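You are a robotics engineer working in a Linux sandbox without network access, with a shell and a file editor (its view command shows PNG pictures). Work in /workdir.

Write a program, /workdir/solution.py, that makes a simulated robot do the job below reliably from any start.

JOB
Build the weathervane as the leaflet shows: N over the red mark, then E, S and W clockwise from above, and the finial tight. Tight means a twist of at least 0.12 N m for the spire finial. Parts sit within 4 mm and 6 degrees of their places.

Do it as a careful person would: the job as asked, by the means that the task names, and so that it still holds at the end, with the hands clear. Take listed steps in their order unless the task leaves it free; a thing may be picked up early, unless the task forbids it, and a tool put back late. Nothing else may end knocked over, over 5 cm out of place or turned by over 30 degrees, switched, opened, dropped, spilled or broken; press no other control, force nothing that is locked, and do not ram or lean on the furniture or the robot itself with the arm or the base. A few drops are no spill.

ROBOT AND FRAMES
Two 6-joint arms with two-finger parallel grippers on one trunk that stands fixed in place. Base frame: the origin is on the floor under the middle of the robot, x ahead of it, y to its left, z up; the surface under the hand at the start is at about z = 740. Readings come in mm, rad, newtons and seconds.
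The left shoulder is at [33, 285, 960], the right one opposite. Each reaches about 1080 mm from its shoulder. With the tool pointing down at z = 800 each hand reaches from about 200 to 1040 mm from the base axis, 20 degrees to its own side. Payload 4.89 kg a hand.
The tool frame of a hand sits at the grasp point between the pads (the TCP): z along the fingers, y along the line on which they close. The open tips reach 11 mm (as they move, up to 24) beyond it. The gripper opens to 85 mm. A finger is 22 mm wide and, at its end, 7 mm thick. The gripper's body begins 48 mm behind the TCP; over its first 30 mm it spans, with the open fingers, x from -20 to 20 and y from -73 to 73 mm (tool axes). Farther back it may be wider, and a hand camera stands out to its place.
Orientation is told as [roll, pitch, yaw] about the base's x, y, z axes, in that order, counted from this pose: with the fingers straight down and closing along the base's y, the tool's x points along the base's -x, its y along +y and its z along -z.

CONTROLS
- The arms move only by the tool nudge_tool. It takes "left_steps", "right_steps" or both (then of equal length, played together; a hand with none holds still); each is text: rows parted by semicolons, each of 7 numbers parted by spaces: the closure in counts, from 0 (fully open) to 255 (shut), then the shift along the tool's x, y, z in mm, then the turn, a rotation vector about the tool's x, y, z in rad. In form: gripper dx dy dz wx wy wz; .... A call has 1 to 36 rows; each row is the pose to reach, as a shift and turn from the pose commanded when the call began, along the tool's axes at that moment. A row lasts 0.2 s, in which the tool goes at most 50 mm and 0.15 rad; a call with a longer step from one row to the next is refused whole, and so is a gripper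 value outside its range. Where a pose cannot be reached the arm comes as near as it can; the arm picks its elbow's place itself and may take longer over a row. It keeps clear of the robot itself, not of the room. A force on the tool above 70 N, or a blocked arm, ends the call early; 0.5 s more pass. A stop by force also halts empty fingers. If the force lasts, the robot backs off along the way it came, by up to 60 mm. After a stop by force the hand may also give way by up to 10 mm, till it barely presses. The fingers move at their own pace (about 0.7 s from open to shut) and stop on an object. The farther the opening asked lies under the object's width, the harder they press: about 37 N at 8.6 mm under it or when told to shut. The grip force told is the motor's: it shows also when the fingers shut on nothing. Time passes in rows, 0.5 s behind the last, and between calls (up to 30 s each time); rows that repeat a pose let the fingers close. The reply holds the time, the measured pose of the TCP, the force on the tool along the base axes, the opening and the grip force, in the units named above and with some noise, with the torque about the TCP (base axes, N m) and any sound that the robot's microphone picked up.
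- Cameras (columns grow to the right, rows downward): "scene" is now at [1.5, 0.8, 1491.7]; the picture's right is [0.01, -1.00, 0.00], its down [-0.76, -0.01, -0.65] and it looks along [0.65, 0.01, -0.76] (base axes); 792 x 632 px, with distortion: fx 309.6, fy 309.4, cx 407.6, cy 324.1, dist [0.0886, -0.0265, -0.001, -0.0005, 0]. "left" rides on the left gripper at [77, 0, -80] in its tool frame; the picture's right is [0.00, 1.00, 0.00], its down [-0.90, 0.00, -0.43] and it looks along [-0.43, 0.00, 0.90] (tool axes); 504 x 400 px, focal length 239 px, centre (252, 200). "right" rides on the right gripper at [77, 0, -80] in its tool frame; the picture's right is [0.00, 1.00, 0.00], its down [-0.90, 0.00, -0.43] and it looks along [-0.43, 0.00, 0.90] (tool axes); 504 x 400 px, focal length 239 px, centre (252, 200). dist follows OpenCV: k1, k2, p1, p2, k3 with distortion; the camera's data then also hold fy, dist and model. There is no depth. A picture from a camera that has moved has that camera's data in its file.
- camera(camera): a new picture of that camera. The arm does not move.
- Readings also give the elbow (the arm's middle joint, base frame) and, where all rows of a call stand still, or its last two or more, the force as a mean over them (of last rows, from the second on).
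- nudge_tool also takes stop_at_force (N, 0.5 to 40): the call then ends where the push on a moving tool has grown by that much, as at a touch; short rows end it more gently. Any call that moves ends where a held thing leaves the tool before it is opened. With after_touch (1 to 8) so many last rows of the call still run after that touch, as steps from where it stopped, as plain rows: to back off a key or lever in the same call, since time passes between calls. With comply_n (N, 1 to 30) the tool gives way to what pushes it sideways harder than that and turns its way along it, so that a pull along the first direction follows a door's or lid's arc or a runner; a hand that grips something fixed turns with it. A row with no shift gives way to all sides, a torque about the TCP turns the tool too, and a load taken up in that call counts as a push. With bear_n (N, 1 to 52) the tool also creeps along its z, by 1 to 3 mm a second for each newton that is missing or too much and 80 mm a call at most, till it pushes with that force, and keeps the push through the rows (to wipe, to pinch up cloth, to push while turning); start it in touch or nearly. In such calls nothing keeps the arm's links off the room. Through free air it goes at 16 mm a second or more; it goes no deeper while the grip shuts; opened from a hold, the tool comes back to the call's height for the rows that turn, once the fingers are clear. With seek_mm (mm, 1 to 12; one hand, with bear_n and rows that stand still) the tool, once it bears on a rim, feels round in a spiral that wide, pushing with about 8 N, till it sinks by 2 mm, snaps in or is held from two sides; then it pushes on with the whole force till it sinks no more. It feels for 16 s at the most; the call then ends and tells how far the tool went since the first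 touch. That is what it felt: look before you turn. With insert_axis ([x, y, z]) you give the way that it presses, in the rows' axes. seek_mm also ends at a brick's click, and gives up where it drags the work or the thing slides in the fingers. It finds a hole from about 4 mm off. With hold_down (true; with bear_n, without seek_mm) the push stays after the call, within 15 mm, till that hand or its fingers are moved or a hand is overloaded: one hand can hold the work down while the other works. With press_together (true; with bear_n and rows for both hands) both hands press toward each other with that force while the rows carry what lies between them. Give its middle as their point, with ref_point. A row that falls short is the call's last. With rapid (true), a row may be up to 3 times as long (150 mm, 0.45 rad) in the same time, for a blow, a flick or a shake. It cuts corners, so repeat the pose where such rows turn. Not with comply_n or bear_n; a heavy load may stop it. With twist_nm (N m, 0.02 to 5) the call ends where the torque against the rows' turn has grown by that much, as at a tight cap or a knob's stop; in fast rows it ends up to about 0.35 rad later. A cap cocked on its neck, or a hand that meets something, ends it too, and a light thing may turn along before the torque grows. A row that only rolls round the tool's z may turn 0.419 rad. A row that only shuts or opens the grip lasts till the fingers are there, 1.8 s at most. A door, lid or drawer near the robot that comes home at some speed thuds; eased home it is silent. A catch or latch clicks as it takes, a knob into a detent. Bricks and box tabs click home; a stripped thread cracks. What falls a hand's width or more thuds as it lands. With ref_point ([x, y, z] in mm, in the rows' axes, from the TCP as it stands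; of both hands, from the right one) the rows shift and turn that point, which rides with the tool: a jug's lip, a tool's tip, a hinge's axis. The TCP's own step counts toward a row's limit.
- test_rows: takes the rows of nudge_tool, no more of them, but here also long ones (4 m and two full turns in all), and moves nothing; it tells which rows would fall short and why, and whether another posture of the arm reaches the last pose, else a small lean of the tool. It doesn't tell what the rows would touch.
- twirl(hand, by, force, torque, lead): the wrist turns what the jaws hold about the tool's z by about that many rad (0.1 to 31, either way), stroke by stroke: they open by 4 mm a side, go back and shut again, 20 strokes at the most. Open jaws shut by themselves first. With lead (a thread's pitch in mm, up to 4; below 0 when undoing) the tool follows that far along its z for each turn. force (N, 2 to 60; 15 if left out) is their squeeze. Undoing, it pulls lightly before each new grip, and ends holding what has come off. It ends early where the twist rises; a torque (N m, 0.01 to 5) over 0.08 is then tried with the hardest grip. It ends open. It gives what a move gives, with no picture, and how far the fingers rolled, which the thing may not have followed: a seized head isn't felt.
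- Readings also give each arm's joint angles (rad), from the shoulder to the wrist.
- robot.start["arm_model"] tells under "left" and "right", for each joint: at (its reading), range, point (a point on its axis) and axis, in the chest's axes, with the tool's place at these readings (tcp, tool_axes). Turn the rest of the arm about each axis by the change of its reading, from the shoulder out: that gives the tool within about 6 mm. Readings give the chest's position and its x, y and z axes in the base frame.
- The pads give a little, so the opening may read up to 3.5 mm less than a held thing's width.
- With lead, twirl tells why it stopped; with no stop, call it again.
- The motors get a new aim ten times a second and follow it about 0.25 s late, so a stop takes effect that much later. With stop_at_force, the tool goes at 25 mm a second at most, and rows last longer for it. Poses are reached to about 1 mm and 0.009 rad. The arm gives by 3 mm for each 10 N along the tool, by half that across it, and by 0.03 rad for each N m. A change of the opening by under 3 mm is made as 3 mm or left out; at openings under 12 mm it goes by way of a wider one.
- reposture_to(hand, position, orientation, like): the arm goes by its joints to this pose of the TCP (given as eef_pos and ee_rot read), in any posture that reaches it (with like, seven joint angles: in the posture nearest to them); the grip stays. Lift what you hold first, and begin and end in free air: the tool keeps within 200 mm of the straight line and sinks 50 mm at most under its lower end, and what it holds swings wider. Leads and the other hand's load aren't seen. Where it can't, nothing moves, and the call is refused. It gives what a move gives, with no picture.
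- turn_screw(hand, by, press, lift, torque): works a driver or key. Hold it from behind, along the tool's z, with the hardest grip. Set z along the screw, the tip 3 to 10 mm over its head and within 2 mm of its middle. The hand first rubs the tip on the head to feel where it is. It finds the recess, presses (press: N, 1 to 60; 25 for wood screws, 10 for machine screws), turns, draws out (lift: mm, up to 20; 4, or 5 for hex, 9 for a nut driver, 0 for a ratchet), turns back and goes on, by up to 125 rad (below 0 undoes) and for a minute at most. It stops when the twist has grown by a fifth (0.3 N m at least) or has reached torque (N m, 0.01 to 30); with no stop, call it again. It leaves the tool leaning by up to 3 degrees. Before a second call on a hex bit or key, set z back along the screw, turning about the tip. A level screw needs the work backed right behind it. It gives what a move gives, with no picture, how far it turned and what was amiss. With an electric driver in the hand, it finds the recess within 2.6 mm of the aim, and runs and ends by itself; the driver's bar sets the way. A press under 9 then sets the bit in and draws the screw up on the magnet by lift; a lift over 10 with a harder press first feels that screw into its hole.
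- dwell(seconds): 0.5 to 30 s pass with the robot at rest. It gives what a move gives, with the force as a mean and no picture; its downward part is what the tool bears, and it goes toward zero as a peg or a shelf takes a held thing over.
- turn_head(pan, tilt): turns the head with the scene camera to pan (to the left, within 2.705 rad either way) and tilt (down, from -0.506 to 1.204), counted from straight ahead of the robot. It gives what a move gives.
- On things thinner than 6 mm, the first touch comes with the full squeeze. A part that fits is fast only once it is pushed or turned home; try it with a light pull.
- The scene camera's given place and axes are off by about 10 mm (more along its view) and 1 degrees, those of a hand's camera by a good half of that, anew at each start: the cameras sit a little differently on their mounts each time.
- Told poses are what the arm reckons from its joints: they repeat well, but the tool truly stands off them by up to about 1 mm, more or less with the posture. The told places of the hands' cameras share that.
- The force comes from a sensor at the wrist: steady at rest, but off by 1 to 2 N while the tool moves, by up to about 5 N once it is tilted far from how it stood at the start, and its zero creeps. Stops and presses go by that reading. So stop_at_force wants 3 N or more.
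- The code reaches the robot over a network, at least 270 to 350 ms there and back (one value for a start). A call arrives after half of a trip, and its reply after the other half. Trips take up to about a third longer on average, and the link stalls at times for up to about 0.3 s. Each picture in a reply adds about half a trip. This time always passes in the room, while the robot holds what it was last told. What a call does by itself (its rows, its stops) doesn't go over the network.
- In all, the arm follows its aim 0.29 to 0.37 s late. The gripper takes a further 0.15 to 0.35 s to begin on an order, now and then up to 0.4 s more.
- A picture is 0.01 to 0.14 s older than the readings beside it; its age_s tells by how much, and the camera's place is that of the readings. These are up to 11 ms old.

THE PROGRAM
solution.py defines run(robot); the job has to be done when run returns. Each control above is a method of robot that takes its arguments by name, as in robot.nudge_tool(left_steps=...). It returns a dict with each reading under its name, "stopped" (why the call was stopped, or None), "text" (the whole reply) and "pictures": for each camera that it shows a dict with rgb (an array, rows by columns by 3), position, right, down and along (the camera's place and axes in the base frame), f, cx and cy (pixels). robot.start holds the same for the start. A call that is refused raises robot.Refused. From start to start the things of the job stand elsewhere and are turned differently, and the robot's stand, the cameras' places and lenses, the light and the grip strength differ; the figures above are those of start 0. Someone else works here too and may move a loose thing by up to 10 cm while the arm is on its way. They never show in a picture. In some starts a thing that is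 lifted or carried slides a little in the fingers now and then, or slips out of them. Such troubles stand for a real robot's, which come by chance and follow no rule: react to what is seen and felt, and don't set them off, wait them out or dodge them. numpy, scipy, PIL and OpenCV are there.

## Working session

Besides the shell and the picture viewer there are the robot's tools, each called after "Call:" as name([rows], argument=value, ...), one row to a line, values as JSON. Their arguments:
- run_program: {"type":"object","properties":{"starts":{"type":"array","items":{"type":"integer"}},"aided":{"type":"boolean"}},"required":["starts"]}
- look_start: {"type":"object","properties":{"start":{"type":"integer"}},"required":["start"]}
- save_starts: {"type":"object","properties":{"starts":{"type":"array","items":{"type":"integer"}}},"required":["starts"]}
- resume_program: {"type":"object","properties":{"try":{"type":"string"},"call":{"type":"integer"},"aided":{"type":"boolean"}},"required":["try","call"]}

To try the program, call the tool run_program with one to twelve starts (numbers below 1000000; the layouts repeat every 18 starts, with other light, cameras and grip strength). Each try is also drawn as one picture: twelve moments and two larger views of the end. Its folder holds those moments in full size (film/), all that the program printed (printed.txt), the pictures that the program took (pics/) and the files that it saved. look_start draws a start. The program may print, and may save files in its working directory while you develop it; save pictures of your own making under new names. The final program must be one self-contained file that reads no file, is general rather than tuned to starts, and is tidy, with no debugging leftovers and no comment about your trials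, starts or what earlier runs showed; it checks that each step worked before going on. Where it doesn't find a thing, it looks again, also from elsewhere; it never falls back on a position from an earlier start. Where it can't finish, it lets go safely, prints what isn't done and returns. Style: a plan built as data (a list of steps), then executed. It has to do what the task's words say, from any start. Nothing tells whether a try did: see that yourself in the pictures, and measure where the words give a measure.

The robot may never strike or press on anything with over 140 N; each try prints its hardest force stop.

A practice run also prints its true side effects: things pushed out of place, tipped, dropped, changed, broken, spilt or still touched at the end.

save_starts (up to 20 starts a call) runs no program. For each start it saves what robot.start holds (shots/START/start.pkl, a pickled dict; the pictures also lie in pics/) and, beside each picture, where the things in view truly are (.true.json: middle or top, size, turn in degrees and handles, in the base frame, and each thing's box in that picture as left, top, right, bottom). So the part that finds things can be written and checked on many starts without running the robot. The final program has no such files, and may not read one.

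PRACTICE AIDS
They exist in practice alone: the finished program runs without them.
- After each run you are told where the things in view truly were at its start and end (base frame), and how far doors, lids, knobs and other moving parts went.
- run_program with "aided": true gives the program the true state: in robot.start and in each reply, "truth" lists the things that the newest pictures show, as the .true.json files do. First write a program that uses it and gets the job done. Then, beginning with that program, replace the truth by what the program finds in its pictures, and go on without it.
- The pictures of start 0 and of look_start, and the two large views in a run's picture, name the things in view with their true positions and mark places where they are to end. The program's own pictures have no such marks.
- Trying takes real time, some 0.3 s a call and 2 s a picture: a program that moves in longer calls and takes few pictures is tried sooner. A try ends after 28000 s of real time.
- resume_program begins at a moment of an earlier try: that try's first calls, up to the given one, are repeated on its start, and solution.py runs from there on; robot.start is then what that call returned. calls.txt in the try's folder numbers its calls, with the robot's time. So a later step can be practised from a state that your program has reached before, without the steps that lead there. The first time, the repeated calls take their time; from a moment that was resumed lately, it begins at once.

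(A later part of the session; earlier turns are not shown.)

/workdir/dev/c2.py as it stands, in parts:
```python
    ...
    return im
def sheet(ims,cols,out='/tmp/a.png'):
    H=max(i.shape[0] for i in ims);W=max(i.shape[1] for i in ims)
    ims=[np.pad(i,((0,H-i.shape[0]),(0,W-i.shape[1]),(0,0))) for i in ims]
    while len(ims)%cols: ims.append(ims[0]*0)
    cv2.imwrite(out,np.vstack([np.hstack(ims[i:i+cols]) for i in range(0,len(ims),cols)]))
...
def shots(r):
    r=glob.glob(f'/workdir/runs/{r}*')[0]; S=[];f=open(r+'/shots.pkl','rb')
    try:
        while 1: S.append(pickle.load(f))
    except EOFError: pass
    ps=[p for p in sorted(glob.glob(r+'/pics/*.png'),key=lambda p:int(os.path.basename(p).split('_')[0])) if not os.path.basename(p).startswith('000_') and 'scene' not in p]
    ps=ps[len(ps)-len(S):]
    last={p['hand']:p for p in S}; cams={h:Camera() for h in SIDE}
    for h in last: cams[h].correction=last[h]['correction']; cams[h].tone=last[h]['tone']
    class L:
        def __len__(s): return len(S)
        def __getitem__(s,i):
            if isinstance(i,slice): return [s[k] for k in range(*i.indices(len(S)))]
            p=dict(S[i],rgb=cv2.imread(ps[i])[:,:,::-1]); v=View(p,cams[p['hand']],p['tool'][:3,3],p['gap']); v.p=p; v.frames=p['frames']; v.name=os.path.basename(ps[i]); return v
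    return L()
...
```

Call:
run_program(starts=[100,101,104,105])

```text
start 100: the program ran to its end; ended at 1168 s after 427 calls; force stops 0; side effects: none; picture: runs/032_start100/film.png
truly, at the start (base frame, mm): weathervane foot middle [754.0, 2.0, 850.0], turned 97.0 degrees; large globe middle [582.0, 68.0, 766.0], turned 174.0 degrees; compass hub middle [818.0, 185.0, 753.0], turned -106.0 degrees; small globe middle [492.0, -38.0, 758.0], turned -48.0 degrees; nylon bearing ring middle [659.0, 240.0, 774.0], turned -93.0 degrees; wind arrow middle [745.0, 246.0, 793.0], turned -93.0 degrees; north arm middle [609.0, -288.0, 789.0], turned -66.0 degrees; east arm middle [420.0, -235.0, 789.0], turned -66.0 degrees; south arm middle [472.0, -349.0, 789.0], turned -66.0 degrees; west arm middle [558.0, -175.0, 789.0], turned -66.0 degrees; spire finial middle [621.0, -56.0, 762.0], turned -34.0 degrees; globe board middle [649.0, 233.0, 766.0], turned -93.0 degrees; weathervane leaflet middle [894.0, -312.0, 873.0], turned -94.0 degrees; letter board middle [513.0, -257.0, 758.0], turned -66.0 degrees
truly, at the end (base frame, mm): weathervane foot middle [754.0, 2.0, 850.0], turned 97.0 degrees; large globe middle [754.0, 2.0, 816.0], turned 158.0 degrees; compass hub middle [754.0, 2.0, 855.0], turned 96.0 degrees; small globe middle [754.0, 3.0, 886.0], turned -20.0 degrees; nylon bearing ring middle [754.0, 2.0, 910.0], turned -111.0 degrees; wind arrow middle [754.0, -3.0, 937.0], turned 97.0 degrees; north arm middle [746.0, 71.0, 876.0], turned 96.0 degrees; east arm middle [822.0, 10.0, 876.0], turned 6.0 degrees; south arm middle [761.0, -67.0, 876.0], turned -84.0 degrees; west arm middle [684.0, -5.0, 876.0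], turned -174.0 degrees; spire finial middle [754.0, 2.0, 972.0], turned -82.0 degrees
Fitting the hub: the part left the fingers
The weathervane is built and its finial is tight.

start 101: the program ran to its end; ended at 1010 s after 385 calls; force stops 0; side effects: none; picture: runs/032_start101/film.png
truly, at the start (base frame, mm): weathervane foot middle [685.0, -17.0, 850.0], turned -162.0 degrees; large globe middle [749.0, 178.0, 784.0], turned -126.0 degrees; compass hub middle [741.0, 414.0, 762.0], turned -47.0 degrees; small globe middle [840.0, 341.0, 776.0], turned 34.0 degrees; nylon bearing ring middle [829.0, 266.0, 774.0], turned -100.0 degrees; wind arrow middle [915.0, 262.0, 793.0], turned -100.0 degrees; north arm middle [785.0, -375.0, 789.0], turned -91.0 degrees; east arm middle [638.0, -246.0, 789.0], turned -91.0 degrees; south arm middle [636.0, -371.0, 789.0], turned -91.0 degrees; west arm middle [788.0, -251.0, 789.0], turned -91.0 degrees; spire finial middle [915.0, 27.0, 762.0], turned 176.0 degrees; letter board middle [712.0, -306.0, 758.0], turned -91.0 degrees; weathervane leaflet middle [1032.0, -307.0, 873.0], turned -99.0 degrees
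truly, at the end (base frame, mm): weathervane foot middle [685.0, -17.0, 850.0], turned -162.0 degrees; large globe middle [686.0, -17.0, 816.0], turned -135.0 degrees; compass hub middle [685.0, -17.0, 855.0], turned -162.0 degrees; small globe middle [686.0, -17.0, 886.0], turned 14.0 degrees; nylon bearing ring middle [685.0, -17.0, 910.0], turned -137.0 degrees; wind arrow middle [690.0, -15.0, 937.0], turned -162.0 degrees; north arm middle [619.0, -38.0, 876.0], turned -162.0 degrees; east arm middle [664.0, 49.0, 876.0], turned 108.0 degrees; south arm middle [751.0, 5.0, 876.0], turned 18.0 degrees; west arm middle [707.0, -84.0, 876.0], turned -72.0 degrees; spire finial middle [685.0, -17.0, 972.0], turned -165.0 degrees
The weathervane is built and its finial is tight.

start 104: the program ran to its end; ended at 1134 s after 407 calls; force stops 0; side effects: none; picture: runs/032_start104/film.png
truly, at the start (base frame, mm): weathervane foot middle [718.0, -81.0, 850.0], turned -75.0 degrees; large globe middle [571.0, -48.0, 766.0], turned 56.0 degrees; compass hub middle [569.0, 345.0, 765.0], turned 10.0 degrees; small globe middle [920.0, 180.0, 758.0], turned 157.0 degrees; nylon bearing ring middle [721.0, 278.0, 774.0], turned -71.0 degrees; wind arrow middle [798.0, 316.0, 793.0], turned -71.0 degrees; north arm middle [713.0, -366.0, 789.0], turned -56.0 degrees; east arm middle [518.0, -345.0, 789.0], turned -56.0 degrees; south arm middle [588.0, -449.0, 789.0], turned -56.0 degrees; west arm middle [644.0, -263.0, 789.0], turned -56.0 degrees; spire finial middle [665.0, 94.0, 762.0], turned -47.0 degrees; letter board middle [613.0, -352.0, 758.0], turned -56.0 degrees; globe board middle [714.0, 268.0, 766.0], turned -71.0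 degrees; weathervane leaflet middle [983.0, -389.0, 873.0], turned -90.0 degrees
truly, at the end (base frame, mm): weathervane foot middle [718.0, -81.0, 850.0], turned -75.0 degrees; large globe middle [718.0, -80.0, 816.0], turned 56.0 degrees; compass hub middle [718.0, -81.0, 855.0], turned -166.0 degrees; small globe middle [718.0, -81.0, 886.0], turned 123.0 degrees; nylon bearing ring middle [718.0, -81.0, 910.0], turned -113.0 degrees; wind arrow middle [716.0, -76.0, 937.0], turned -75.0 degrees; north arm middle [734.0, -148.0, 876.0], turned -76.0 degrees; east arm middle [651.0, -97.0, 876.0], turned -166.0 degrees; south arm middle [701.0, -13.0, 876.0], turned 104.0 degrees; west arm middle [786.0, -64.0, 876.0], turned 14.0 degrees; spire finial middle [718.0, -81.0, 972.0], turned -41.0 degrees
Fitting the large globe: the large globe is not where it was
The weathervane is built and its finial is tight.

start 105: the program ran to its end; ended at 1087 s after 385 calls; force stops 0; side effects: none; picture: runs/032_start105/film.png
truly, at the start (base frame, mm): weathervane foot middle [655.0, 97.0, 850.0], turned 180.0 degrees; large globe middle [518.0, 42.0, 766.0], turned -14.0 degrees; compass hub middle [590.0, 350.0, 753.0], turned -118.0 degrees; small globe middle [751.0, -47.0, 758.0], turned -142.0 degrees; nylon bearing ring middle [772.0, 338.0, 774.0], turned -102.0 degrees; wind arrow middle [857.0, 330.0, 793.0], turned -102.0 degrees; north arm middle [775.0, -362.0, 789.0], turned -106.0 degrees; east arm middle [665.0, -200.0, 789.0], turned -106.0 degrees; south arm middle [630.0, -320.0, 789.0], turned -106.0 degrees; west arm middle [809.0, -243.0, 789.0], turned -106.0 degrees; spire finial middle [647.0, -41.0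, 762.0], turned 56.0 degrees; globe board middle [760.0, 333.0, 766.0], turned -102.0 degrees; letter board middle [721.0, -276.0, 758.0], turned -106.0 degrees
truly, at the end (base frame, mm): weathervane foot middle [655.0, 97.0, 850.0], turned 180.0 degrees; large globe middle [655.0, 97.0, 816.0], turned 6.0 degrees; compass hub middle [655.0, 97.0, 855.0], turned -92.0 degrees; small globe middle [655.0, 97.0, 886.0], turned -136.0 degrees; nylon bearing ring middle [655.0, 97.0, 910.0], turned -133.0 degrees; wind arrow middle [660.0, 97.0, 937.0], turned 180.0 degrees; north arm middle [586.0, 99.0, 876.0], turned 178.0 degrees; east arm middle [657.0, 166.0, 876.0], turned 88.0 degrees; south arm middle [724.0, 95.0, 876.0], turned -2.0 degrees; west arm middle [653.0, 27.0, 876.0], turned -92.0 degrees; spire finial middle [655.0, 97.0, 972.0], turned 26.0 degrees
The weathervane is built and its finial is tight.
```

View /workdir/runs/032_start100/film.png

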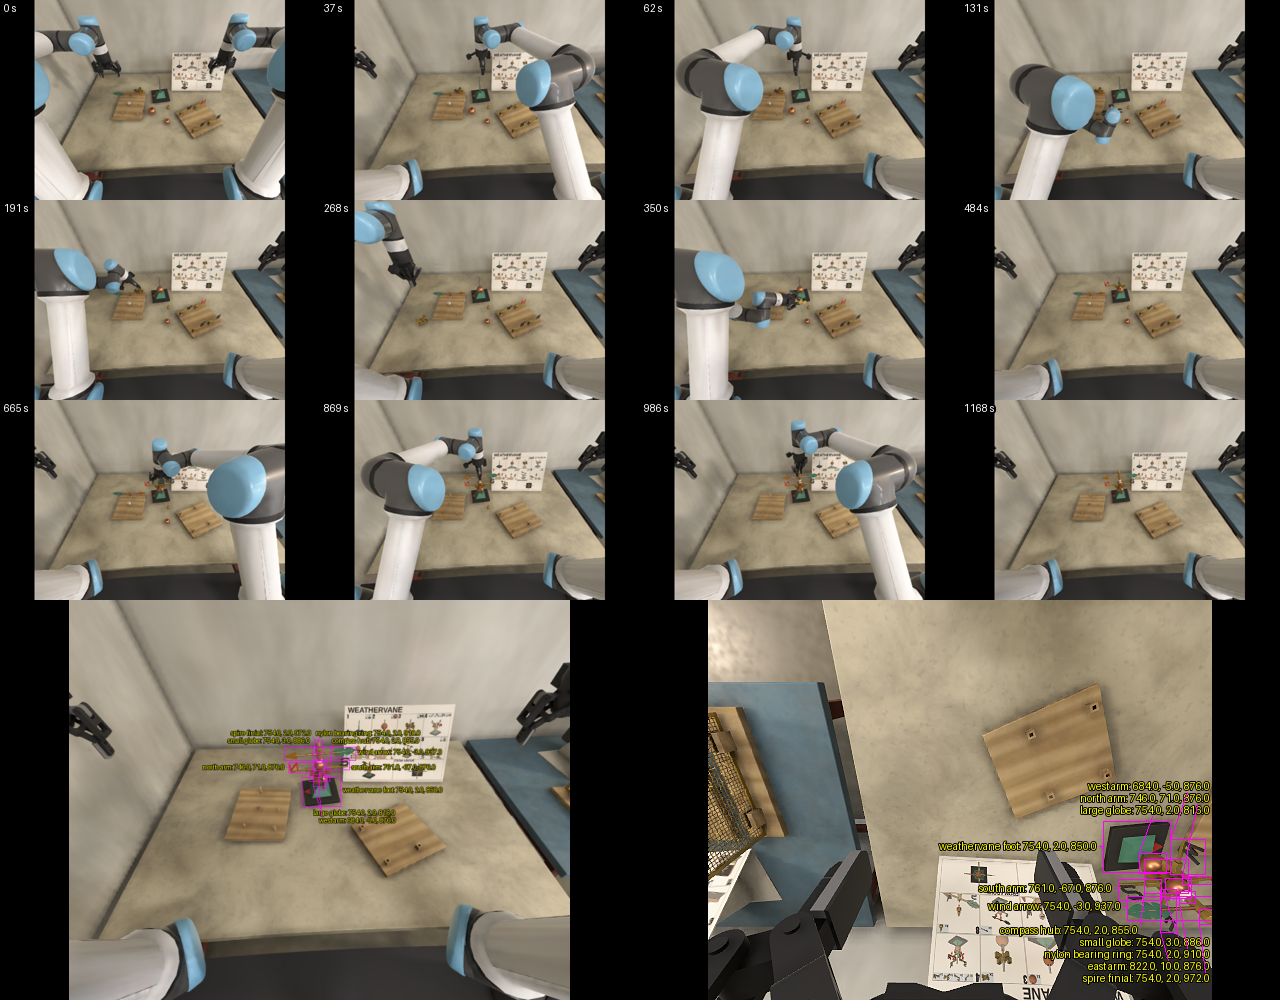

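```bash
cd /workdir; ls runs/032_start100; for s in 100 101 104 105; do echo == $s; cat runs/032_start$s/printed.txt; grep -i twirl runs/032_start$s/calls.txt | cut -c1-260; done
```

```text
calls.txt
film
film.png
pics
printed.txt
solution.py
== 100
Fitting the hub: the part left the fingers
The weathervane is built and its finial is tight.
410 986.3 s twirl
411 1037.5 s twirl
412 1088.5 s twirl
413 1112.6 s twirl
414 1124.8 s twirl
415 1143.0 s twirl
== 101
The weathervane is built and its finial is tight.
368 834.7 s twirl
369 886.4 s twirl
370 936.5 s twirl
371 960.6 s twirl
372 973.1 s twirl
373 985.1 s twirl
== 104
Fitting the large globe: the large globe is not where it was
The weathervane is built and its finial is tight.
390 956.7 s twirl
391 1007.3 s twirl
392 1057.7 s twirl
393 1082.8 s twirl
394 1095.8 s twirl
395 1108.7 s twirl
== 105
The weathervane is built and its finial is tight.
368 906.9 s twirl
369 959.4 s twirl
370 1010.6 s twirl
371 1035.7 s twirl
372 1049.8 s twirl
373 1062.3 s twirl
```

Call:
run_program(starts=[102,103,106,107,108,109,110])

```text
start 102: the program ran to its end; ended at 1029 s after 382 calls; force stops 0; side effects: none; picture: runs/033_start102/film.png
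truly, at the start (base frame, mm): weathervane foot middle [689.0, 57.0, 850.0], turned 8.0 degrees; large globe middle [441.0, -24.0, 766.0], turned -150.0 degrees; compass hub middle [415.0, 266.0, 753.0], turned -139.0 degrees; small globe middle [497.0, 486.0, 776.0], turned 45.0 degrees; nylon bearing ring middle [592.0, 402.0, 774.0], turned -96.0 degrees; wind arrow middle [677.0, 404.0, 793.0], turned -96.0 degrees; north arm middle [728.0, -261.0, 789.0], turned -80.0 degrees; east arm middle [559.0, -163.0, 789.0], turned -80.0 degrees; south arm middle [581.0, -287.0, 789.0], turned -80.0 degrees; west arm middle [707.0, -139.0, 789.0], turned -80.0 degrees; spire finial middle [571.0, 236.0, 762.0], turned -119.0 degrees; globe board middle [581.0, 396.0, 766.0], turned -96.0 degrees; letter board middle [643.0, -208.0, 758.0], turned -80.0 degrees; weathervane leaflet middle [912.0, -206.0, 873.0], turned -97.0 degrees
truly, at the end (base frame, mm): weathervane foot middle [688.0, 57.0, 850.0], turned 8.0 degrees; large globe middle [688.0, 57.0, 816.0], turned -115.0 degrees; compass hub middle [689.0, 57.0, 855.0], turned 7.0 degrees; small globe middle [689.0, 57.0, 886.0], turned 45.0 degrees; nylon bearing ring middle [689.0, 57.0, 910.0], turned -110.0 degrees; wind arrow middle [683.0, 56.0, 937.0], turned 8.0 degrees; north arm middle [757.0, 66.0, 876.0], turned 7.0 degrees; east arm middle [697.0, -11.0, 876.0], turned -83.0 degrees; south arm middle [620.0, 48.0, 876.0], turned -173.0 degrees; west arm middle [680.0, 127.0, 876.0], turned 97.0 degrees; spire finial middle [688.0, 57.0, 972.0], turned -140.0 degrees
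Fitting the hub: the hub has moved
The weathervane is built and its finial is tight.

start 103: the program ran to its end; ended at 1181 s after 414 calls; force stops 0; side effects: none; picture: runs/033_start103/film.png
truly, at the start (base frame, mm): weathervane foot middle [462.0, -49.0, 850.0], turned 2.0 degrees; large globe middle [783.0, -76.0, 766.0], turned 71.0 degrees; compass hub middle [743.0, 90.0, 767.0], turned -107.0 degrees; small globe middle [669.0, -17.0, 758.0], turned -88.0 degrees; nylon bearing ring middle [770.0, 211.0, 774.0], turned -106.0 degrees; wind arrow middle [855.0, 197.0, 793.0], turned -106.0 degrees; north arm middle [712.0, -450.0, 789.0], turned -93.0 degrees; east arm middle [568.0, -317.0, 789.0], turned -93.0 degrees; south arm middle [562.0, -442.0, 789.0], turned -93.0 degrees; west arm middle [718.0, -326.0, 789.0], turned -93.0 degrees; spire finial middle [578.0, -123.0, 762.0], turned -89.0 degrees; letter board middle [640.0, -379.0, 758.0], turned -93.0 degrees; globe board middle [759.0, 206.0, 766.0], turned -106.0 degrees
truly, at the end (base frame, mm): weathervane foot middle [463.0, -49.0, 850.0], turned 2.0 degrees; large globe middle [463.0, -49.0, 816.0], turned 83.0 degrees; compass hub middle [463.0, -49.0, 855.0], turned -180.0 degrees; small globe middle [463.0, -49.0, 886.0], turned -130.0 degrees; nylon bearing ring middle [463.0, -49.0, 910.0], turned -162.0 degrees; wind arrow middle [457.0, -49.0, 937.0], turned 2.0 degrees; north arm middle [532.0, -49.0, 876.0], turned 0.0 degrees; east arm middle [463.0, -118.0, 876.0], turned -90.0 degrees; south arm middle [393.0, -49.0, 876.0], turned -180.0 degrees; west arm middle [463.0, 21.0, 876.0], turned 90.0 degrees; spire finial middle [463.0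, -49.0, 972.0], turned -132.0 degrees
Fitting the small globe: the small globe has moved
The weathervane is built and its finial is tight.

start 106: the program ran to its end; ended at 1030 s after 367 calls; force stops 0; side effects: none; picture: runs/033_start106/film.png
truly, at the start (base frame, mm): weathervane foot middle [552.0, 130.0, 850.0], turned -44.0 degrees; large globe middle [961.0, 156.0, 766.0], turned -167.0 degrees; compass hub middle [689.0, 358.0, 771.0], turned -130.0 degrees; small globe middle [704.0, 82.0, 758.0], turned 80.0 degrees; nylon bearing ring middle [810.0, 387.0, 774.0], turned -84.0 degrees; wind arrow middle [893.0, 406.0, 793.0], turned -84.0 degrees; north arm middle [848.0, -198.0, 789.0], turned -87.0 degrees; east arm middle [693.0, -79.0, 789.0], turned -87.0 degrees; south arm middle [698.0, -205.0, 789.0], turned -87.0 degrees; west arm middle [843.0, -74.0, 789.0], turned -87.0 degrees; spire finial middle [684.0, -369.0, 762.0], turned 49.0 degrees; globe board middle [801.0, 379.0, 766.0], turned -84.0 degrees; letter board middle [770.0, -134.0, 758.0], turned -87.0 degrees
truly, at the end (base frame, mm): weathervane foot middle [552.0, 130.0, 850.0], turned -44.0 degrees; large globe middle [552.0, 130.0, 816.0], turned -180.0 degrees; compass hub middle [552.0, 130.0, 855.0], turned -44.0 degrees; small globe middle [552.0, 130.0, 886.0], turned -175.0 degrees; nylon bearing ring middle [552.0, 130.0, 910.0], turned -90.0 degrees; wind arrow middle [548.0, 133.0, 937.0], turned -43.0 degrees; north arm middle [602.0, 82.0, 876.0], turned -44.0 degrees; east arm middle [505.0, 80.0, 876.0], turned -134.0 degrees; south arm middle [502.0, 178.0, 876.0], turned 136.0 degrees; west arm middle [601.0, 181.0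, 876.0], turned 46.0 degrees; spire finial middle [552.0, 130.0, 972.0], turned 92.0 degrees
The weathervane is built and its finial is tight.

start 107: the program ran to its end; ended at 1061 s after 384 calls; force stops 0; side effects: none; picture: runs/033_start107/film.png
truly, at the start (base frame, mm): weathervane foot middle [846.0, 30.0, 850.0], turned 97.0 degrees; large globe middle [738.0, 336.0, 784.0], turned 118.0 degrees; compass hub middle [476.0, 77.0, 753.0], turned -162.0 degrees; small globe middle [650.0, 367.0, 758.0], turned 47.0 degrees; nylon bearing ring middle [776.0, 282.0, 774.0], turned -73.0 degrees; wind arrow middle [855.0, 316.0, 793.0], turned -73.0 degrees; north arm middle [681.0, -238.0, 789.0], turned -57.0 degrees; east arm middle [487.0, -215.0, 789.0], turned -57.0 degrees; south arm middle [555.0, -320.0, 789.0], turned -57.0 degrees; west arm middle [613.0, -134.0, 789.0], turned -57.0 degrees; spire finial middle [574.0, 37.0, 762.0], turned -92.0 degrees; weathervane leaflet middle [875.0, -368.0, 873.0], turned -87.0 degrees; letter board middle [581.0, -223.0, 758.0], turned -57.0 degrees; globe board middle [769.0, 272.0, 766.0], turned -73.0 degrees
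truly, at the end (base frame, mm): weathervane foot middle [846.0, 30.0, 850.0], turned 97.0 degrees; large globe middle [846.0, 30.0, 816.0], turned 112.0 degrees; compass hub middle [846.0, 30.0, 855.0], turned -84.0 degrees; small globe middle [846.0, 30.0, 886.0], turned 79.0 degrees; nylon bearing ring middle [846.0, 30.0, 910.0], turned -78.0 degrees; wind arrow middle [847.0, 24.0, 937.0], turned 97.0 degrees; north arm middle [839.0, 98.0, 876.0], turned 96.0 degrees; east arm middle [914.0, 37.0, 876.0], turned 6.0 degrees; south arm middle [853.0, -39.0, 876.0], turned -84.0 degrees; west arm middle [776.0, 22.0, 876.0], turned -174.0 degrees; spire finial middle [846.0, 30.0, 972.0], turned -96.0 degrees
Fitting the finial: the finial is not where it was
The weathervane is built and its finial is tight.

start 108: the program ran to its end; ended at 1091 s after 399 calls; force stops 0; side effects: none; picture: runs/033_start108/film.png
truly, at the start (base frame, mm): weathervane foot middle [608.0, -30.0, 850.0], turned -50.0 degrees; large globe middle [814.0, 239.0, 766.0], turned -83.0 degrees; compass hub middle [504.0, 379.0, 761.0], turned 37.0 degrees; small globe middle [457.0, 152.0, 776.0], turned 139.0 degrees; nylon bearing ring middle [578.0, 242.0, 774.0], turned -95.0 degrees; wind arrow middle [663.0, 245.0, 793.0], turned -95.0 degrees; north arm middle [569.0, -443.0, 789.0], turned -108.0 degrees; east arm middle [465.0, -277.0, 789.0], turned -108.0 degrees; south arm middle [426.0, -397.0, 789.0], turned -108.0 degrees; west arm middle [607.0, -325.0, 789.0], turned -108.0 degrees; spire finial middle [744.0, -50.0, 762.0], turned -118.0 degrees; globe board middle [567.0, 235.0, 766.0], turned -95.0 degrees; letter board middle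 [518.0, -356.0, 758.0], turned -108.0 degrees; weathervane leaflet middle [797.0, -422.0, 873.0], turned -90.0 degrees
truly, at the end (base frame, mm): weathervane foot middle [608.0, -30.0, 850.0], turned -50.0 degrees; large globe middle [608.0, -30.0, 816.0], turned -167.0 degrees; compass hub middle [608.0, -30.0, 855.0], turned -140.0 degrees; small globe middle [608.0, -29.0, 886.0], turned 104.0 degrees; nylon bearing ring middle [608.0, -30.0, 910.0], turned -94.0 degrees; wind arrow middle [605.0, -26.0, 937.0], turned -49.0 degrees; north arm middle [653.0, -82.0, 876.0], turned -50.0 degrees; east arm middle [556.0, -74.0, 876.0], turned -140.0 degrees; south arm middle [563.0, 23.0, 876.0], turned 130.0 degrees; west arm middle [662.0, 16.0, 876.0], turned 40.0 degrees; spire finial middle [608.0, -30.0, 972.0], turned 2.0 degrees; letter board middle [519.0, -356.0, 758.0], turned -108.0 degrees
The weathervane is built and its finial is tight.

start 109: the program ran to its end; ended at 969 s after 360 calls; force stops 0; side effects: none; picture: runs/033_start109/film.png
truly, at the start (base frame, mm): weathervane foot middle [558.0, -96.0, 850.0], turned 180.0 degrees; large globe middle [528.0, 195.0, 767.0], turned 35.0 degrees; compass hub middle [664.0, 364.0, 767.0], turned 81.0 degrees; small globe middle [636.0, 79.0, 758.0], turned 71.0 degrees; nylon bearing ring middle [698.0, 253.0, 774.0], turned -97.0 degrees; wind arrow middle [784.0, 252.0, 793.0], turned -97.0 degrees; north arm middle [708.0, -411.0, 789.0], turned -92.0 degrees; east arm middle [564.0, -279.0, 789.0], turned -92.0 degrees; south arm middle [558.0, -405.0, 789.0], turned -92.0 degrees; west arm middle [713.0, -287.0, 789.0], turned -92.0 degrees; spire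 finial middle [708.0, 43.0, 762.0], turned 33.0 degrees; letter board middle [636.0, -341.0, 758.0], turned -92.0 degrees; weathervane leaflet middle [896.0, -252.0, 873.0], turned -88.0 degrees; globe board middle [687.0, 247.0, 766.0], turned -97.0 degrees
truly, at the end (base frame, mm): weathervane foot middle [558.0, -96.0, 850.0], turned 180.0 degrees; large globe middle [557.0, -96.0, 816.0], turned 26.0 degrees; compass hub middle [557.0, -96.0, 855.0], turned 0.0 degrees; small globe middle [558.0, -96.0, 886.0], turned 63.0 degrees; nylon bearing ring middle [557.0, -96.0, 910.0], turned -126.0 degrees; wind arrow middle [563.0, -96.0, 937.0], turned 180.0 degrees; north arm middle [488.0, -96.0, 876.0], turned 180.0 degrees; east arm middle [558.0, -27.0, 876.0], turned 90.0 degrees; south arm middle [627.0, -96.0, 876.0], turned 0.0 degrees; west arm middle [557.0, -167.0, 876.0], turned -90.0 degrees; spire finial middle [558.0, -96.0, 972.0], turned 15.0 degrees
The weathervane is built and its finial is tight.

start 110: the program ran to its end; ended at 974 s after 357 calls; force stops 0; side effects: none; picture: runs/033_start110/film.png
truly, at the start (base frame, mm): weathervane foot middle [821.0, 35.0, 850.0], turned -152.0 degrees; large globe middle [524.0, 49.0, 766.0], turned -110.0 degrees; compass hub middle [837.0, 228.0, 762.0], turned -95.0 degrees; small globe middle [862.0, 326.0, 758.0], turned -102.0 degrees; nylon bearing ring middle [691.0, 291.0, 774.0], turned -95.0 degrees; wind arrow middle [777.0, 295.0, 793.0], turned -95.0 degrees; north arm middle [692.0, -345.0, 789.0], turned -73.0 degrees; east arm middle [512.0, -267.0, 789.0], turned -73.0 degrees; south arm middle [548.0, -388.0, 789.0], turned -73.0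 degrees; west arm middle [656.0, -226.0, 789.0], turned -73.0 degrees; spire finial middle [632.0, -21.0, 762.0], turned 126.0 degrees; globe board middle [680.0, 285.0, 766.0], turned -95.0 degrees; letter board middle [601.0, -302.0, 758.0], turned -73.0 degrees
truly, at the end (base frame, mm): weathervane foot middle [821.0, 35.0, 850.0], turned -152.0 degrees; large globe middle [821.0, 34.0, 816.0], turned -115.0 degrees; compass hub middle [822.0, 35.0, 855.0], turned -151.0 degrees; small globe middle [822.0, 35.0, 886.0], turned -124.0 degrees; nylon bearing ring middle [821.0, 34.0, 910.0], turned -101.0 degrees; wind arrow middle [826.0, 37.0, 937.0], turned -152.0 degrees; north arm middle [761.0, 2.0, 876.0], turned -151.0 degrees; east arm middle [789.0, 95.0, 876.0], turned 119.0 degrees; south arm middle [882.0, 68.0, 876.0], turned 29.0 degrees; west arm middle [855.0, -27.0, 876.0], turned -61.0 degrees; spire finial middle [821.0, 35.0, 972.0], turned 149.0 degrees
The weathervane is built and its finial is tight.
```

```bash
cd /workdir; ls runs/033_start102/pics | wc -l; ls runs/033_start102/pics | head -50 | tr '\n' ' '; echo; sed -n 60,110p runs/033_start102/calls.txt | tr '\n' ';'; ls runs/033_start102/film
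```

```text
204
000_left.json 000_left.png 000_right.json 000_right.png 000_scene.json 000_scene.png 003_left.json 003_left.png 006_left.json 006_left.png 009_left.json 009_left.png 013_right.json 013_right.png 015_right.json 015_right.png 018_right.json 018_right.png 021_right.json 021_right.png 023_right.json 023_right.png 026_right.json 026_right.png 028_right.json 028_right.png 031_right.json 031_right.png 033_right.json 033_right.png 037_left.json 037_left.png 040_left.json 040_left.png 042_left.json 042_left.png 045_left.json 045_left.png 047_left.json 047_left.png 050_left.json 050_left.png 054_left.json 054_left.png 057_left.json 057_left.png 061_left.json 061_left.png 069_left.json 069_left.png 
60 144.4 s nudge_tool;61 149.4 s nudge_tool;62 154.3 s nudge_tool;63 159.2 s nudge_tool;64 162.1 s nudge_tool;65 163.5 s dwell;66 165.8 s nudge_tool;67 169.0 s nudge_tool;68 170.5 s nudge_tool;69 172.7 s nudge_tool;70 173.0 s camera;71 176.2 s nudge_tool;72 176.5 s camera;73 178.3 s nudge_tool;74 181.7 s nudge_tool;75 182.0 s camera;76 185.8 s nudge_tool;77 186.1 s camera;78 188.0 s nudge_tool;79 190.4 s nudge_tool;80 190.7 s camera;81 193.9 s nudge_tool;82 194.2 s camera;83 197.0 s nudge_tool;84 197.3 s camera;85 199.8 s nudge_tool;86 200.2 s camera;87 203.7 s nudge_tool;88 205.7 s nudge_tool;89 206.0 s camera;90 208.8 s nudge_tool;91 209.1 s camera;92 211.6 s nudge_tool;93 211.9 s camera;94 223.2 s nudge_tool;95 226.6 s nudge_tool;96 230.6 s nudge_tool;97 230.9 s camera;98 236.3 s nudge_tool;99 238.6 s nudge_tool;100 238.9 s camera;101 240.9 s nudge_tool;102 245.9 s nudge_tool;103 248.3 s nudge_tool;104 248.6 s camera;105 250.2 s dwell;106 253.5 s nudge_tool;107 255.8 s nudge_tool;108 257.2 s nudge_tool;109 260.1 s nudge_tool;110 261.4 s dwell;00_0s.png
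01_34s.png
02_63s.png
03_134s.png
04_173s.png
05_250s.png
06_319s.png
07_443s.png
08_552s.png
09_765s.png
10_905s.png
11_1029s.png
```

```bash
cd /workdir; sed -n 110,160p runs/033_start102/calls.txt | awk '{printf "%s:%s ",$1,substr($4,1,3)}'; echo; cat > dev/pp.py <<'EOF'
import sys,glob,os,cv2,numpy as np
r=glob.glob('/workdir/runs/*_start'+sys.argv[1])[-1]; a,b=int(sys.argv[2]),int(sys.argv[3]); sc=float(sys.argv[4]) if len(sys.argv)>4 else .5
ps=[p for p in sorted(glob.glob(r+'/pics/*.png')) if a<=int(os.path.basename(p).split('_')[0])<=b]
ims=[]
for p in ps:
    im=cv2.resize(cv2.imread(p)[::-1,::-1],None,fx=sc,fy=sc,interpolation=cv2.INTER_AREA); cv2.putText(im,os.path.basename(p)[:-4],(4,14),0,.45,(0,255,255),1); ims.append(im)
c=int(1280//ims[0].shape[1])
while len(ims)%c: ims.append(ims[0]*0)
cv2.imwrite('/tmp/a.png',np.vstack([np.hstack(ims[i:i+c]) for i in range(0,len(ims),c)]))
EOF
python dev/pp.py 102 72 104
```

```text
110:dwe 111:cam 112:nud 113:nud 114:cam 115:nud 116:nud 117:dwe 118:nud 119:nud 120:nud 121:nud 122:dwe 123:nud 124:nud 125:nud 126:nud 127:cam 128:nud 129:cam 130:nud 131:nud 132:nud 133:cam 134:nud 135:cam 136:nud 137:nud 138:cam 139:dwe 140:nud 141:nud 142:nud 143:nud 144:dwe 145:cam 146:nud 147:cam 148:nud 149:nud 150:dwe 151:nud 152:dwe 153:nud 154:nud 155:nud 156:nud 157:cam 158:nud 159:cam 160:nud 
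```

View /tmp/a.png

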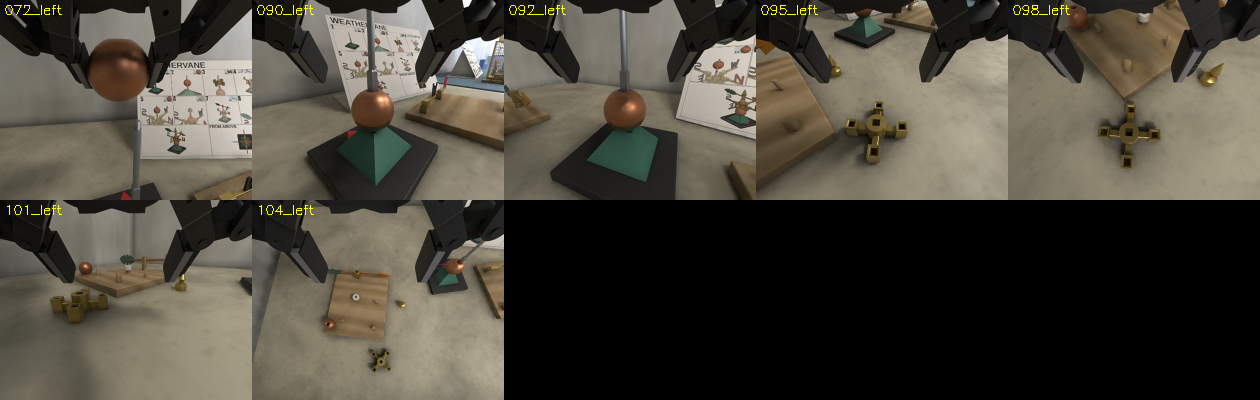

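Call:
run_program(starts=[111,112,113,114,115,116,117,118,119,120,121,122])

```text
start 111: the program did not end by itself; ended at 64 s after 39 calls; force stops 0; side effects: none; picture: runs/034_start111/film.png
truly, at the start (base frame, mm): weathervane foot middle [835.0, 34.0, 850.0], turned -29.0 degrees; large globe middle [623.0, 202.0, 766.0], turned -61.0 degrees; compass hub middle [786.0, 405.0, 771.0], turned -73.0 degrees; small globe middle [976.0, 107.0, 758.0], turned 31.0 degrees; nylon bearing ring middle [896.0, 366.0, 774.0], turned -83.0 degrees; wind arrow middle [979.0, 387.0, 793.0], turned -83.0 degrees; north arm middle [883.0, -293.0, 789.0], turned -92.0 degrees; east arm middle [737.0, -162.0, 789.0], turned -92.0 degrees; south arm middle [733.0, -288.0, 789.0], turned -92.0 degrees; west arm middle [887.0, -170.0, 789.0], turned -92.0 degrees; spire finial middle [731.0, 210.0, 762.0], turned -107.0 degrees; globe board middle [887.0, 358.0, 766.0], turned -83.0 degrees; letter board middle [810.0, -223.0, 758.0], turned -92.0 degrees
truly, at the end (base frame, mm): weathervane foot middle [835.0, 34.0, 850.0], turned -29.0 degrees; large globe middle [623.0, 202.0, 766.0], turned -61.0 degrees; compass hub middle [786.0, 405.0, 771.0], turned -73.0 degrees; small globe middle [976.0, 107.0, 758.0], turned 31.0 degrees; nylon bearing ring middle [896.0, 366.0, 774.0], turned -83.0 degrees; wind arrow middle [979.0, 387.0, 793.0], turned -83.0 degrees; north arm middle [883.0, -293.0, 789.0], turned -92.0 degrees; east arm middle [737.0, -162.0, 789.0], turned -92.0 degrees; south arm middle [733.0, -288.0, 789.0], turned -92.0 degrees; west arm middle [887.0, -170.0, 789.0], turned -92.0 degrees; spire finial middle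 [731.0, 210.0, 762.0], turned -107.0 degrees; globe board middle [887.0, 358.0, 766.0], turned -83.0 degrees; letter board middle [810.0, -223.0, 758.0], turned -92.0 degrees

start 112: the program ran to its end; ended at 1138 s after 394 calls; force stops 0; side effects: none; picture: runs/034_start112/film.png
truly, at the start (base frame, mm): weathervane foot middle [587.0, 67.0, 850.0], turned -55.0 degrees; large globe middle [641.0, 254.0, 784.0], turned 118.0 degrees; compass hub middle [793.0, 126.0, 753.0], turned -159.0 degrees; small globe middle [864.0, 372.0, 758.0], turned 26.0 degrees; nylon bearing ring middle [720.0, 331.0, 774.0], turned -98.0 degrees; wind arrow middle [806.0, 330.0, 793.0], turned -98.0 degrees; north arm middle [655.0, -371.0, 789.0], turned -120.0 degrees; east arm middle [588.0, -187.0, 789.0], turned -120.0 degrees; south arm middle [525.0, -296.0, 789.0], turned -120.0 degrees; west arm middle [717.0, -264.0, 789.0], turned -120.0 degrees; spire finial middle [447.0, 142.0, 762.0], turned 118.0 degrees; letter board middle [623.0, -275.0, 758.0], turned -120.0 degrees; globe board middle [709.0, 325.0, 766.0], turned -98.0 degrees; weathervane leaflet middle [919.0, -255.0, 873.0], turned -96.0 degrees
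truly, at the end (base frame, mm): weathervane foot middle [587.0, 67.0, 850.0], turned -55.0 degrees; large globe middle [587.0, 67.0, 816.0], turned 98.0 degrees; compass hub middle [587.0, 67.0, 855.0], turned -146.0 degrees; small globe middle [587.0, 67.0, 886.0], turned -7.0 degrees; nylon bearing ring middle [587.0, 67.0, 910.0], turned -144.0 degrees; wind arrow middle [584.0, 71.0, 937.0], turned -55.0 degrees; north arm middle [626.0, 10.0, 876.0], turned -56.0 degrees; east arm middle [530.0, 28.0, 876.0], turned -146.0 degrees; south arm middle [548.0, 124.0, 876.0], turned 124.0 degrees; west arm middle [645.0, 107.0, 876.0], turned 34.0 degrees; spire finial middle [587.0, 67.0, 972.0], turned 144.0 degrees
The weathervane is built and its finial is tight.

start 113: the program ran to its end; ended at 1130 s after 382 calls; force stops 0; side effects: none; picture: runs/034_start113/film.png
truly, at the start (base frame, mm): weathervane foot middle [469.0, 27.0, 850.0], turned 13.0 degrees; large globe middle [802.0, 355.0, 766.0], turned 96.0 degrees; compass hub middle [750.0, 62.0, 753.0], turned 136.0 degrees; small globe middle [640.0, 63.0, 758.0], turned -95.0 degrees; nylon bearing ring middle [605.0, 308.0, 774.0], turned -88.0 degrees; wind arrow middle [689.0, 322.0, 793.0], turned -88.0 degrees; north arm middle [636.0, -362.0, 789.0], turned -79.0 degrees; east arm middle [465.0, -267.0, 789.0], turned -79.0 degrees; south arm middle [489.0, -390.0, 789.0], turned -79.0 degrees; west arm middle [613.0, -240.0, 789.0], turned -79.0 degrees; spire finial middle [665.0, -14.0, 762.0], turned 160.0 degrees; globe board middle [595.0, 300.0, 766.0], turned -88.0 degrees; letter board middle [550.0, -310.0, 758.0], turned -79.0 degrees; weathervane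 leaflet middle [900.0, -260.0, 873.0], turned -102.0 degrees
truly, at the end (base frame, mm): weathervane foot middle [469.0, 27.0, 850.0], turned 13.0 degrees; large globe middle [469.0, 27.0, 816.0], turned 4.0 degrees; compass hub middle [469.0, 27.0, 855.0], turned 102.0 degrees; small globe middle [470.0, 27.0, 886.0], turned -34.0 degrees; nylon bearing ring middle [470.0, 27.0, 910.0], turned -109.0 degrees; wind arrow middle [464.0, 26.0, 937.0], turned 14.0 degrees; north arm middle [537.0, 41.0, 876.0], turned 12.0 degrees; east arm middle [483.0, -40.0, 876.0], turned -78.0 degrees; south arm middle [402.0, 13.0, 876.0], turned -168.0 degrees; west arm middle [455.0, 96.0, 876.0], turned 102.0 degrees; spire finial middle [469.0, 27.0, 972.0], turned 161.0 degrees
The weathervane is built and its finial is tight.

start 114: the simulator could not run this start; take another

start 115: the simulator could not run this start; take another

start 116: the simulator could not run this start; take another

start 117: the simulator could not run this start; take another

start 118: the program ran to its end; ended at 1281 s after 425 calls; force stops 0; side effects: none; picture: runs/034_start118/film.png
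truly, at the start (base frame, mm): weathervane foot middle [754.0, 2.0, 850.0], turned 97.0 degrees; large globe middle [582.0, 68.0, 766.0], turned 174.0 degrees; compass hub middle [818.0, 185.0, 753.0], turned -106.0 degrees; small globe middle [492.0, -38.0, 758.0], turned -48.0 degrees; nylon bearing ring middle [659.0, 240.0, 774.0], turned -93.0 degrees; wind arrow middle [745.0, 246.0, 793.0], turned -93.0 degrees; north arm middle [609.0, -288.0, 789.0], turned -66.0 degrees; east arm middle [420.0, -235.0, 789.0], turned -66.0 degrees; south arm middle [472.0, -349.0, 789.0], turned -66.0 degrees; west arm middle [558.0, -175.0, 789.0], turned -66.0 degrees; spire finial middle [621.0, -57.0, 762.0], turned -34.0 degrees; globe board middle [649.0, 233.0, 766.0], turned -93.0 degrees; letter board middle [513.0, -257.0, 758.0], turned -66.0 degrees; weathervane leaflet middle [894.0, -313.0, 873.0], turned -94.0 degrees
truly, at the end (base frame, mm): weathervane foot middle [754.0, 2.0, 850.0], turned 97.0 degrees; large globe middle [754.0, 2.0, 816.0], turned 158.0 degrees; compass hub middle [754.0, 2.0, 855.0], turned -173.0 degrees; small globe middle [754.0, 2.0, 886.0], turned -56.0 degrees; nylon bearing ring middle [754.0, 2.0, 910.0], turned -110.0 degrees; wind arrow middle [754.0, -3.0, 937.0], turned 97.0 degrees; north arm middle [746.0, 71.0, 876.0], turned 97.0 degrees; east arm middle [822.0, 10.0, 876.0], turned 7.0 degrees; south arm middle [762.0, -67.0, 876.0], turned -83.0 degrees; west arm middle [684.0, -6.0, 876.0], turned -173.0 degrees; spire finial middle [754.0, 2.0, 972.0], turned -25.0 degrees
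Fitting the small globe: the small globe has moved
The weathervane is built and its finial is tight.

start 119: the simulator could not run this start; take another

start 120: the simulator could not run this start; take another

start 121: the simulator could not run this start; take another

start 122: the program ran to its end; ended at 1277 s after 455 calls; force stops 0; side effects: none; picture: runs/034_start122/film.png
truly, at the start (base frame, mm): weathervane foot middle [718.0, -81.0, 850.0], turned -75.0 degrees; large globe middle [571.0, -48.0, 766.0], turned 56.0 degrees; compass hub middle [569.0, 345.0, 765.0], turned 10.0 degrees; small globe middle [920.0, 180.0, 758.0], turned 157.0 degrees; nylon bearing ring middle [721.0, 278.0, 774.0], turned -71.0 degrees; wind arrow middle [798.0, 316.0, 793.0], turned -71.0 degrees; north arm middle [713.0, -366.0, 789.0], turned -56.0 degrees; east arm middle [518.0, -345.0, 789.0], turned -56.0 degrees; south arm middle [588.0, -449.0, 789.0], turned -56.0 degrees; west arm middle [644.0, -263.0, 789.0], turned -56.0 degrees; spire finial middle [665.0, 94.0, 762.0], turned -47.0 degrees; letter board middle [613.0, -352.0, 758.0], turned -56.0 degrees; globe board middle [714.0, 268.0, 766.0], turned -71.0 degrees; weathervane leaflet middle [983.0, -389.0, 873.0], turned -90.0 degrees
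truly, at the end (base frame, mm): weathervane foot middle [718.0, -81.0, 850.0], turned -75.0 degrees; large globe middle [717.0, -81.0, 816.0], turned 52.0 degrees; compass hub middle [718.0, -81.0, 855.0], turned -166.0 degrees; small globe middle [718.0, -81.0, 886.0], turned 114.0 degrees; nylon bearing ring middle [718.0, -81.0, 910.0], turned -90.0 degrees; wind arrow middle [716.0, -76.0, 937.0], turned -75.0 degrees; north arm middle [735.0, -148.0, 876.0], turned -76.0 degrees; east arm middle [651.0, -98.0, 876.0], turned -166.0 degrees; south arm middle [701.0, -13.0, 876.0], turned 104.0 degrees; west arm middle [786.0, -63.0, 876.0], turned 14.0 degrees; spire finial middle [718.0, -81.0, 972.0], turned -46.0 degrees
Fitting the hub: the hub is not where it was
The weathervane is built and its finial is tight.
```

```bash
cd /workdir; df -h /workdir /tmp | cat; free -m; nproc; du -sh runs; ls -la --time-style=full-iso runs/034_start111 runs/034_start111/film; cat runs/034_start111/printed.txt; tail -n 8 runs/034_start111/calls.txt; ls -ld --time-style=full-iso runs/034*; ps aux --sort=-rss | head -5 | cut -c1-200; cat /sys/fs/cgroup/memory.max /sys/fs/cgroup/memory.peak /sys/fs/cgroup/memory.events 2>&1
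```

```text
Filesystem      Size  Used Avail Use% Mounted on
/dev/vda        252G  3.9G   78G   5% /
/dev/vda        252G  3.9G   78G   5% /
               total        used        free      shared  buff/cache   available
Mem:            3984         367        3597          13         249        3617
Swap:              0           0           0
2
2.0G	runs
runs/034_start111:
total 1376
drwxr-xr-x  4 agent agent    4096 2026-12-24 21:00:07.105519114 +0000 .
drwxr-xr-x 83 agent agent    4096 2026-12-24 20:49:25.597546520 +0000 ..
-rw-r--r--  1 agent agent     733 1970-01-01 00:00:00.000000000 +0000 calls.txt
drwxr-xr-x  2 agent agent    4096 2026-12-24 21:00:06.625519135 +0000 film
-rw-r--r--  1 agent agent 1279546 1970-01-01 00:00:00.000000000 +0000 film.png
drwxr-xr-x  2 agent agent    4096 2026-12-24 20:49:58.773574821 +0000 pics
-rw-r--r--  1 agent agent       0 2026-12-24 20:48:46.129353943 +0000 printed.txt
-rw-r--r--  1 agent agent  102551 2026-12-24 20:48:45.591157024 +0000 solution.py

runs/034_start111/film:
total 2456
drwxr-xr-x 2 agent agent   4096 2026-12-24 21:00:06.625519135 +0000 .
drwxr-xr-x 4 agent agent   4096 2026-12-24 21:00:07.105519114 +0000 ..
-rw-r--r-- 1 agent agent 219546 1970-01-01 00:00:00.000000000 +0000 00_0s.png
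-rw-r--r-- 1 agent agent 207327 1970-01-01 00:00:00.000000000 +0000 01_7s.png
-rw-r--r-- 1 agent agent 204618 1970-01-01 00:00:00.000000000 +0000 02_14s.png
-rw-r--r-- 1 agent agent 205280 1970-01-01 00:00:00.000000000 +0000 03_19s.png
-rw-r--r-- 1 agent agent 206832 1970-01-01 00:00:00.000000000 +0000 04_26s.png
-rw-r--r-- 1 agent agent 209024 1970-01-01 00:00:00.000000000 +0000 05_31s.png
-rw-r--r-- 1 agent agent 197833 1970-01-01 00:00:00.000000000 +0000 06_36s.png
-rw-r--r-- 1 agent agent 204817 1970-01-01 00:00:00.000000000 +0000 07_44s.png
-rw-r--r-- 1 agent agent 207654 1970-01-01 00:00:00.000000000 +0000 08_52s.png
-rw-r--r-- 1 agent agent 200057 1970-01-01 00:00:00.000000000 +0000 09_59s.png
-rw-r--r-- 1 agent agent 205951 1970-01-01 00:00:00.000000000 +0000 10_64s.png
-rw-r--r-- 1 agent agent 211255 1970-01-01 00:00:00.000000000 +0000 11_64s.png
32 55.0 s nudge_tool
33 55.3 s camera
34 58.8 s nudge_tool
35 59.1 s camera
36 60.8 s nudge_tool
37 61.1 s camera
38 63.6 s nudge_tool
39 63.9 s camera
drwxr-xr-x 4 agent agent 4096 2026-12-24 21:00:07.105519114 +0000 runs/034_start111
drwxr-xr-x 4 agent agent 4096 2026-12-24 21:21:12.381465060 +0000 runs/034_start112
drwxr-xr-x 4 agent agent 4096 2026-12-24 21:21:13.869464997 +0000 runs/034_start113
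drwxr-xr-x 4 agent agent 4096 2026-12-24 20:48:17.373549435 +0000 runs/034_start114
drwxr-xr-x 4 agent agent 4096 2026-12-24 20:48:20.613549296 +0000 runs/034_start115
drwxr-xr-x 4 agent agent 4096 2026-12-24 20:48:49.149548077 +0000 runs/034_start116
drwxr-xr-x 4 agent agent 4096 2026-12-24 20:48:49.301548071 +0000 runs/034_start117
drwxr-xr-x 4 agent agent 4096 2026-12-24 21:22:42.865461195 +0000 runs/034_start118
drwxr-xr-x 4 agent agent 4096 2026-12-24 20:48:18.905549369 +0000 runs/034_start119
drwxr-xr-x 4 agent agent 4096 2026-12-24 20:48:16.377549477 +0000 runs/034_start120
drwxr-xr-x 4 agent agent 4096 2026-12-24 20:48:47.853548133 +0000 runs/034_start121
drwxr-xr-x 4 agent agent 4096 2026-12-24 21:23:46.205458489 +0000 runs/034_start122
USER       PID %CPU %MEM    VSZ   RSS TTY      STAT START   TIME COMMAND
root         1  0.3  0.3  66244 14320 ?        S<Ll 10:44   2:18 /process_api --firecracker-init --addr 0.0.0.0:2024 --max-ws-buffer-size 32768 --block-local-connections --log-vsock-port 5002 --contro
agent    24756  0.0  0.1   7112  4232 ?        R    21:24   0:00 ps aux --sort=-rss
agent    24758  0.0  0.0   7696  3388 ?        S    21:24   0:00 cut -c1-200
cat: /sys/fs/cgroup/memory.max: No such file or directory
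cat: /sys/fs/cgroup/memory.peak: No such file or directory
cat: /sys/fs/cgroup/memory.events: No such file or directory
```

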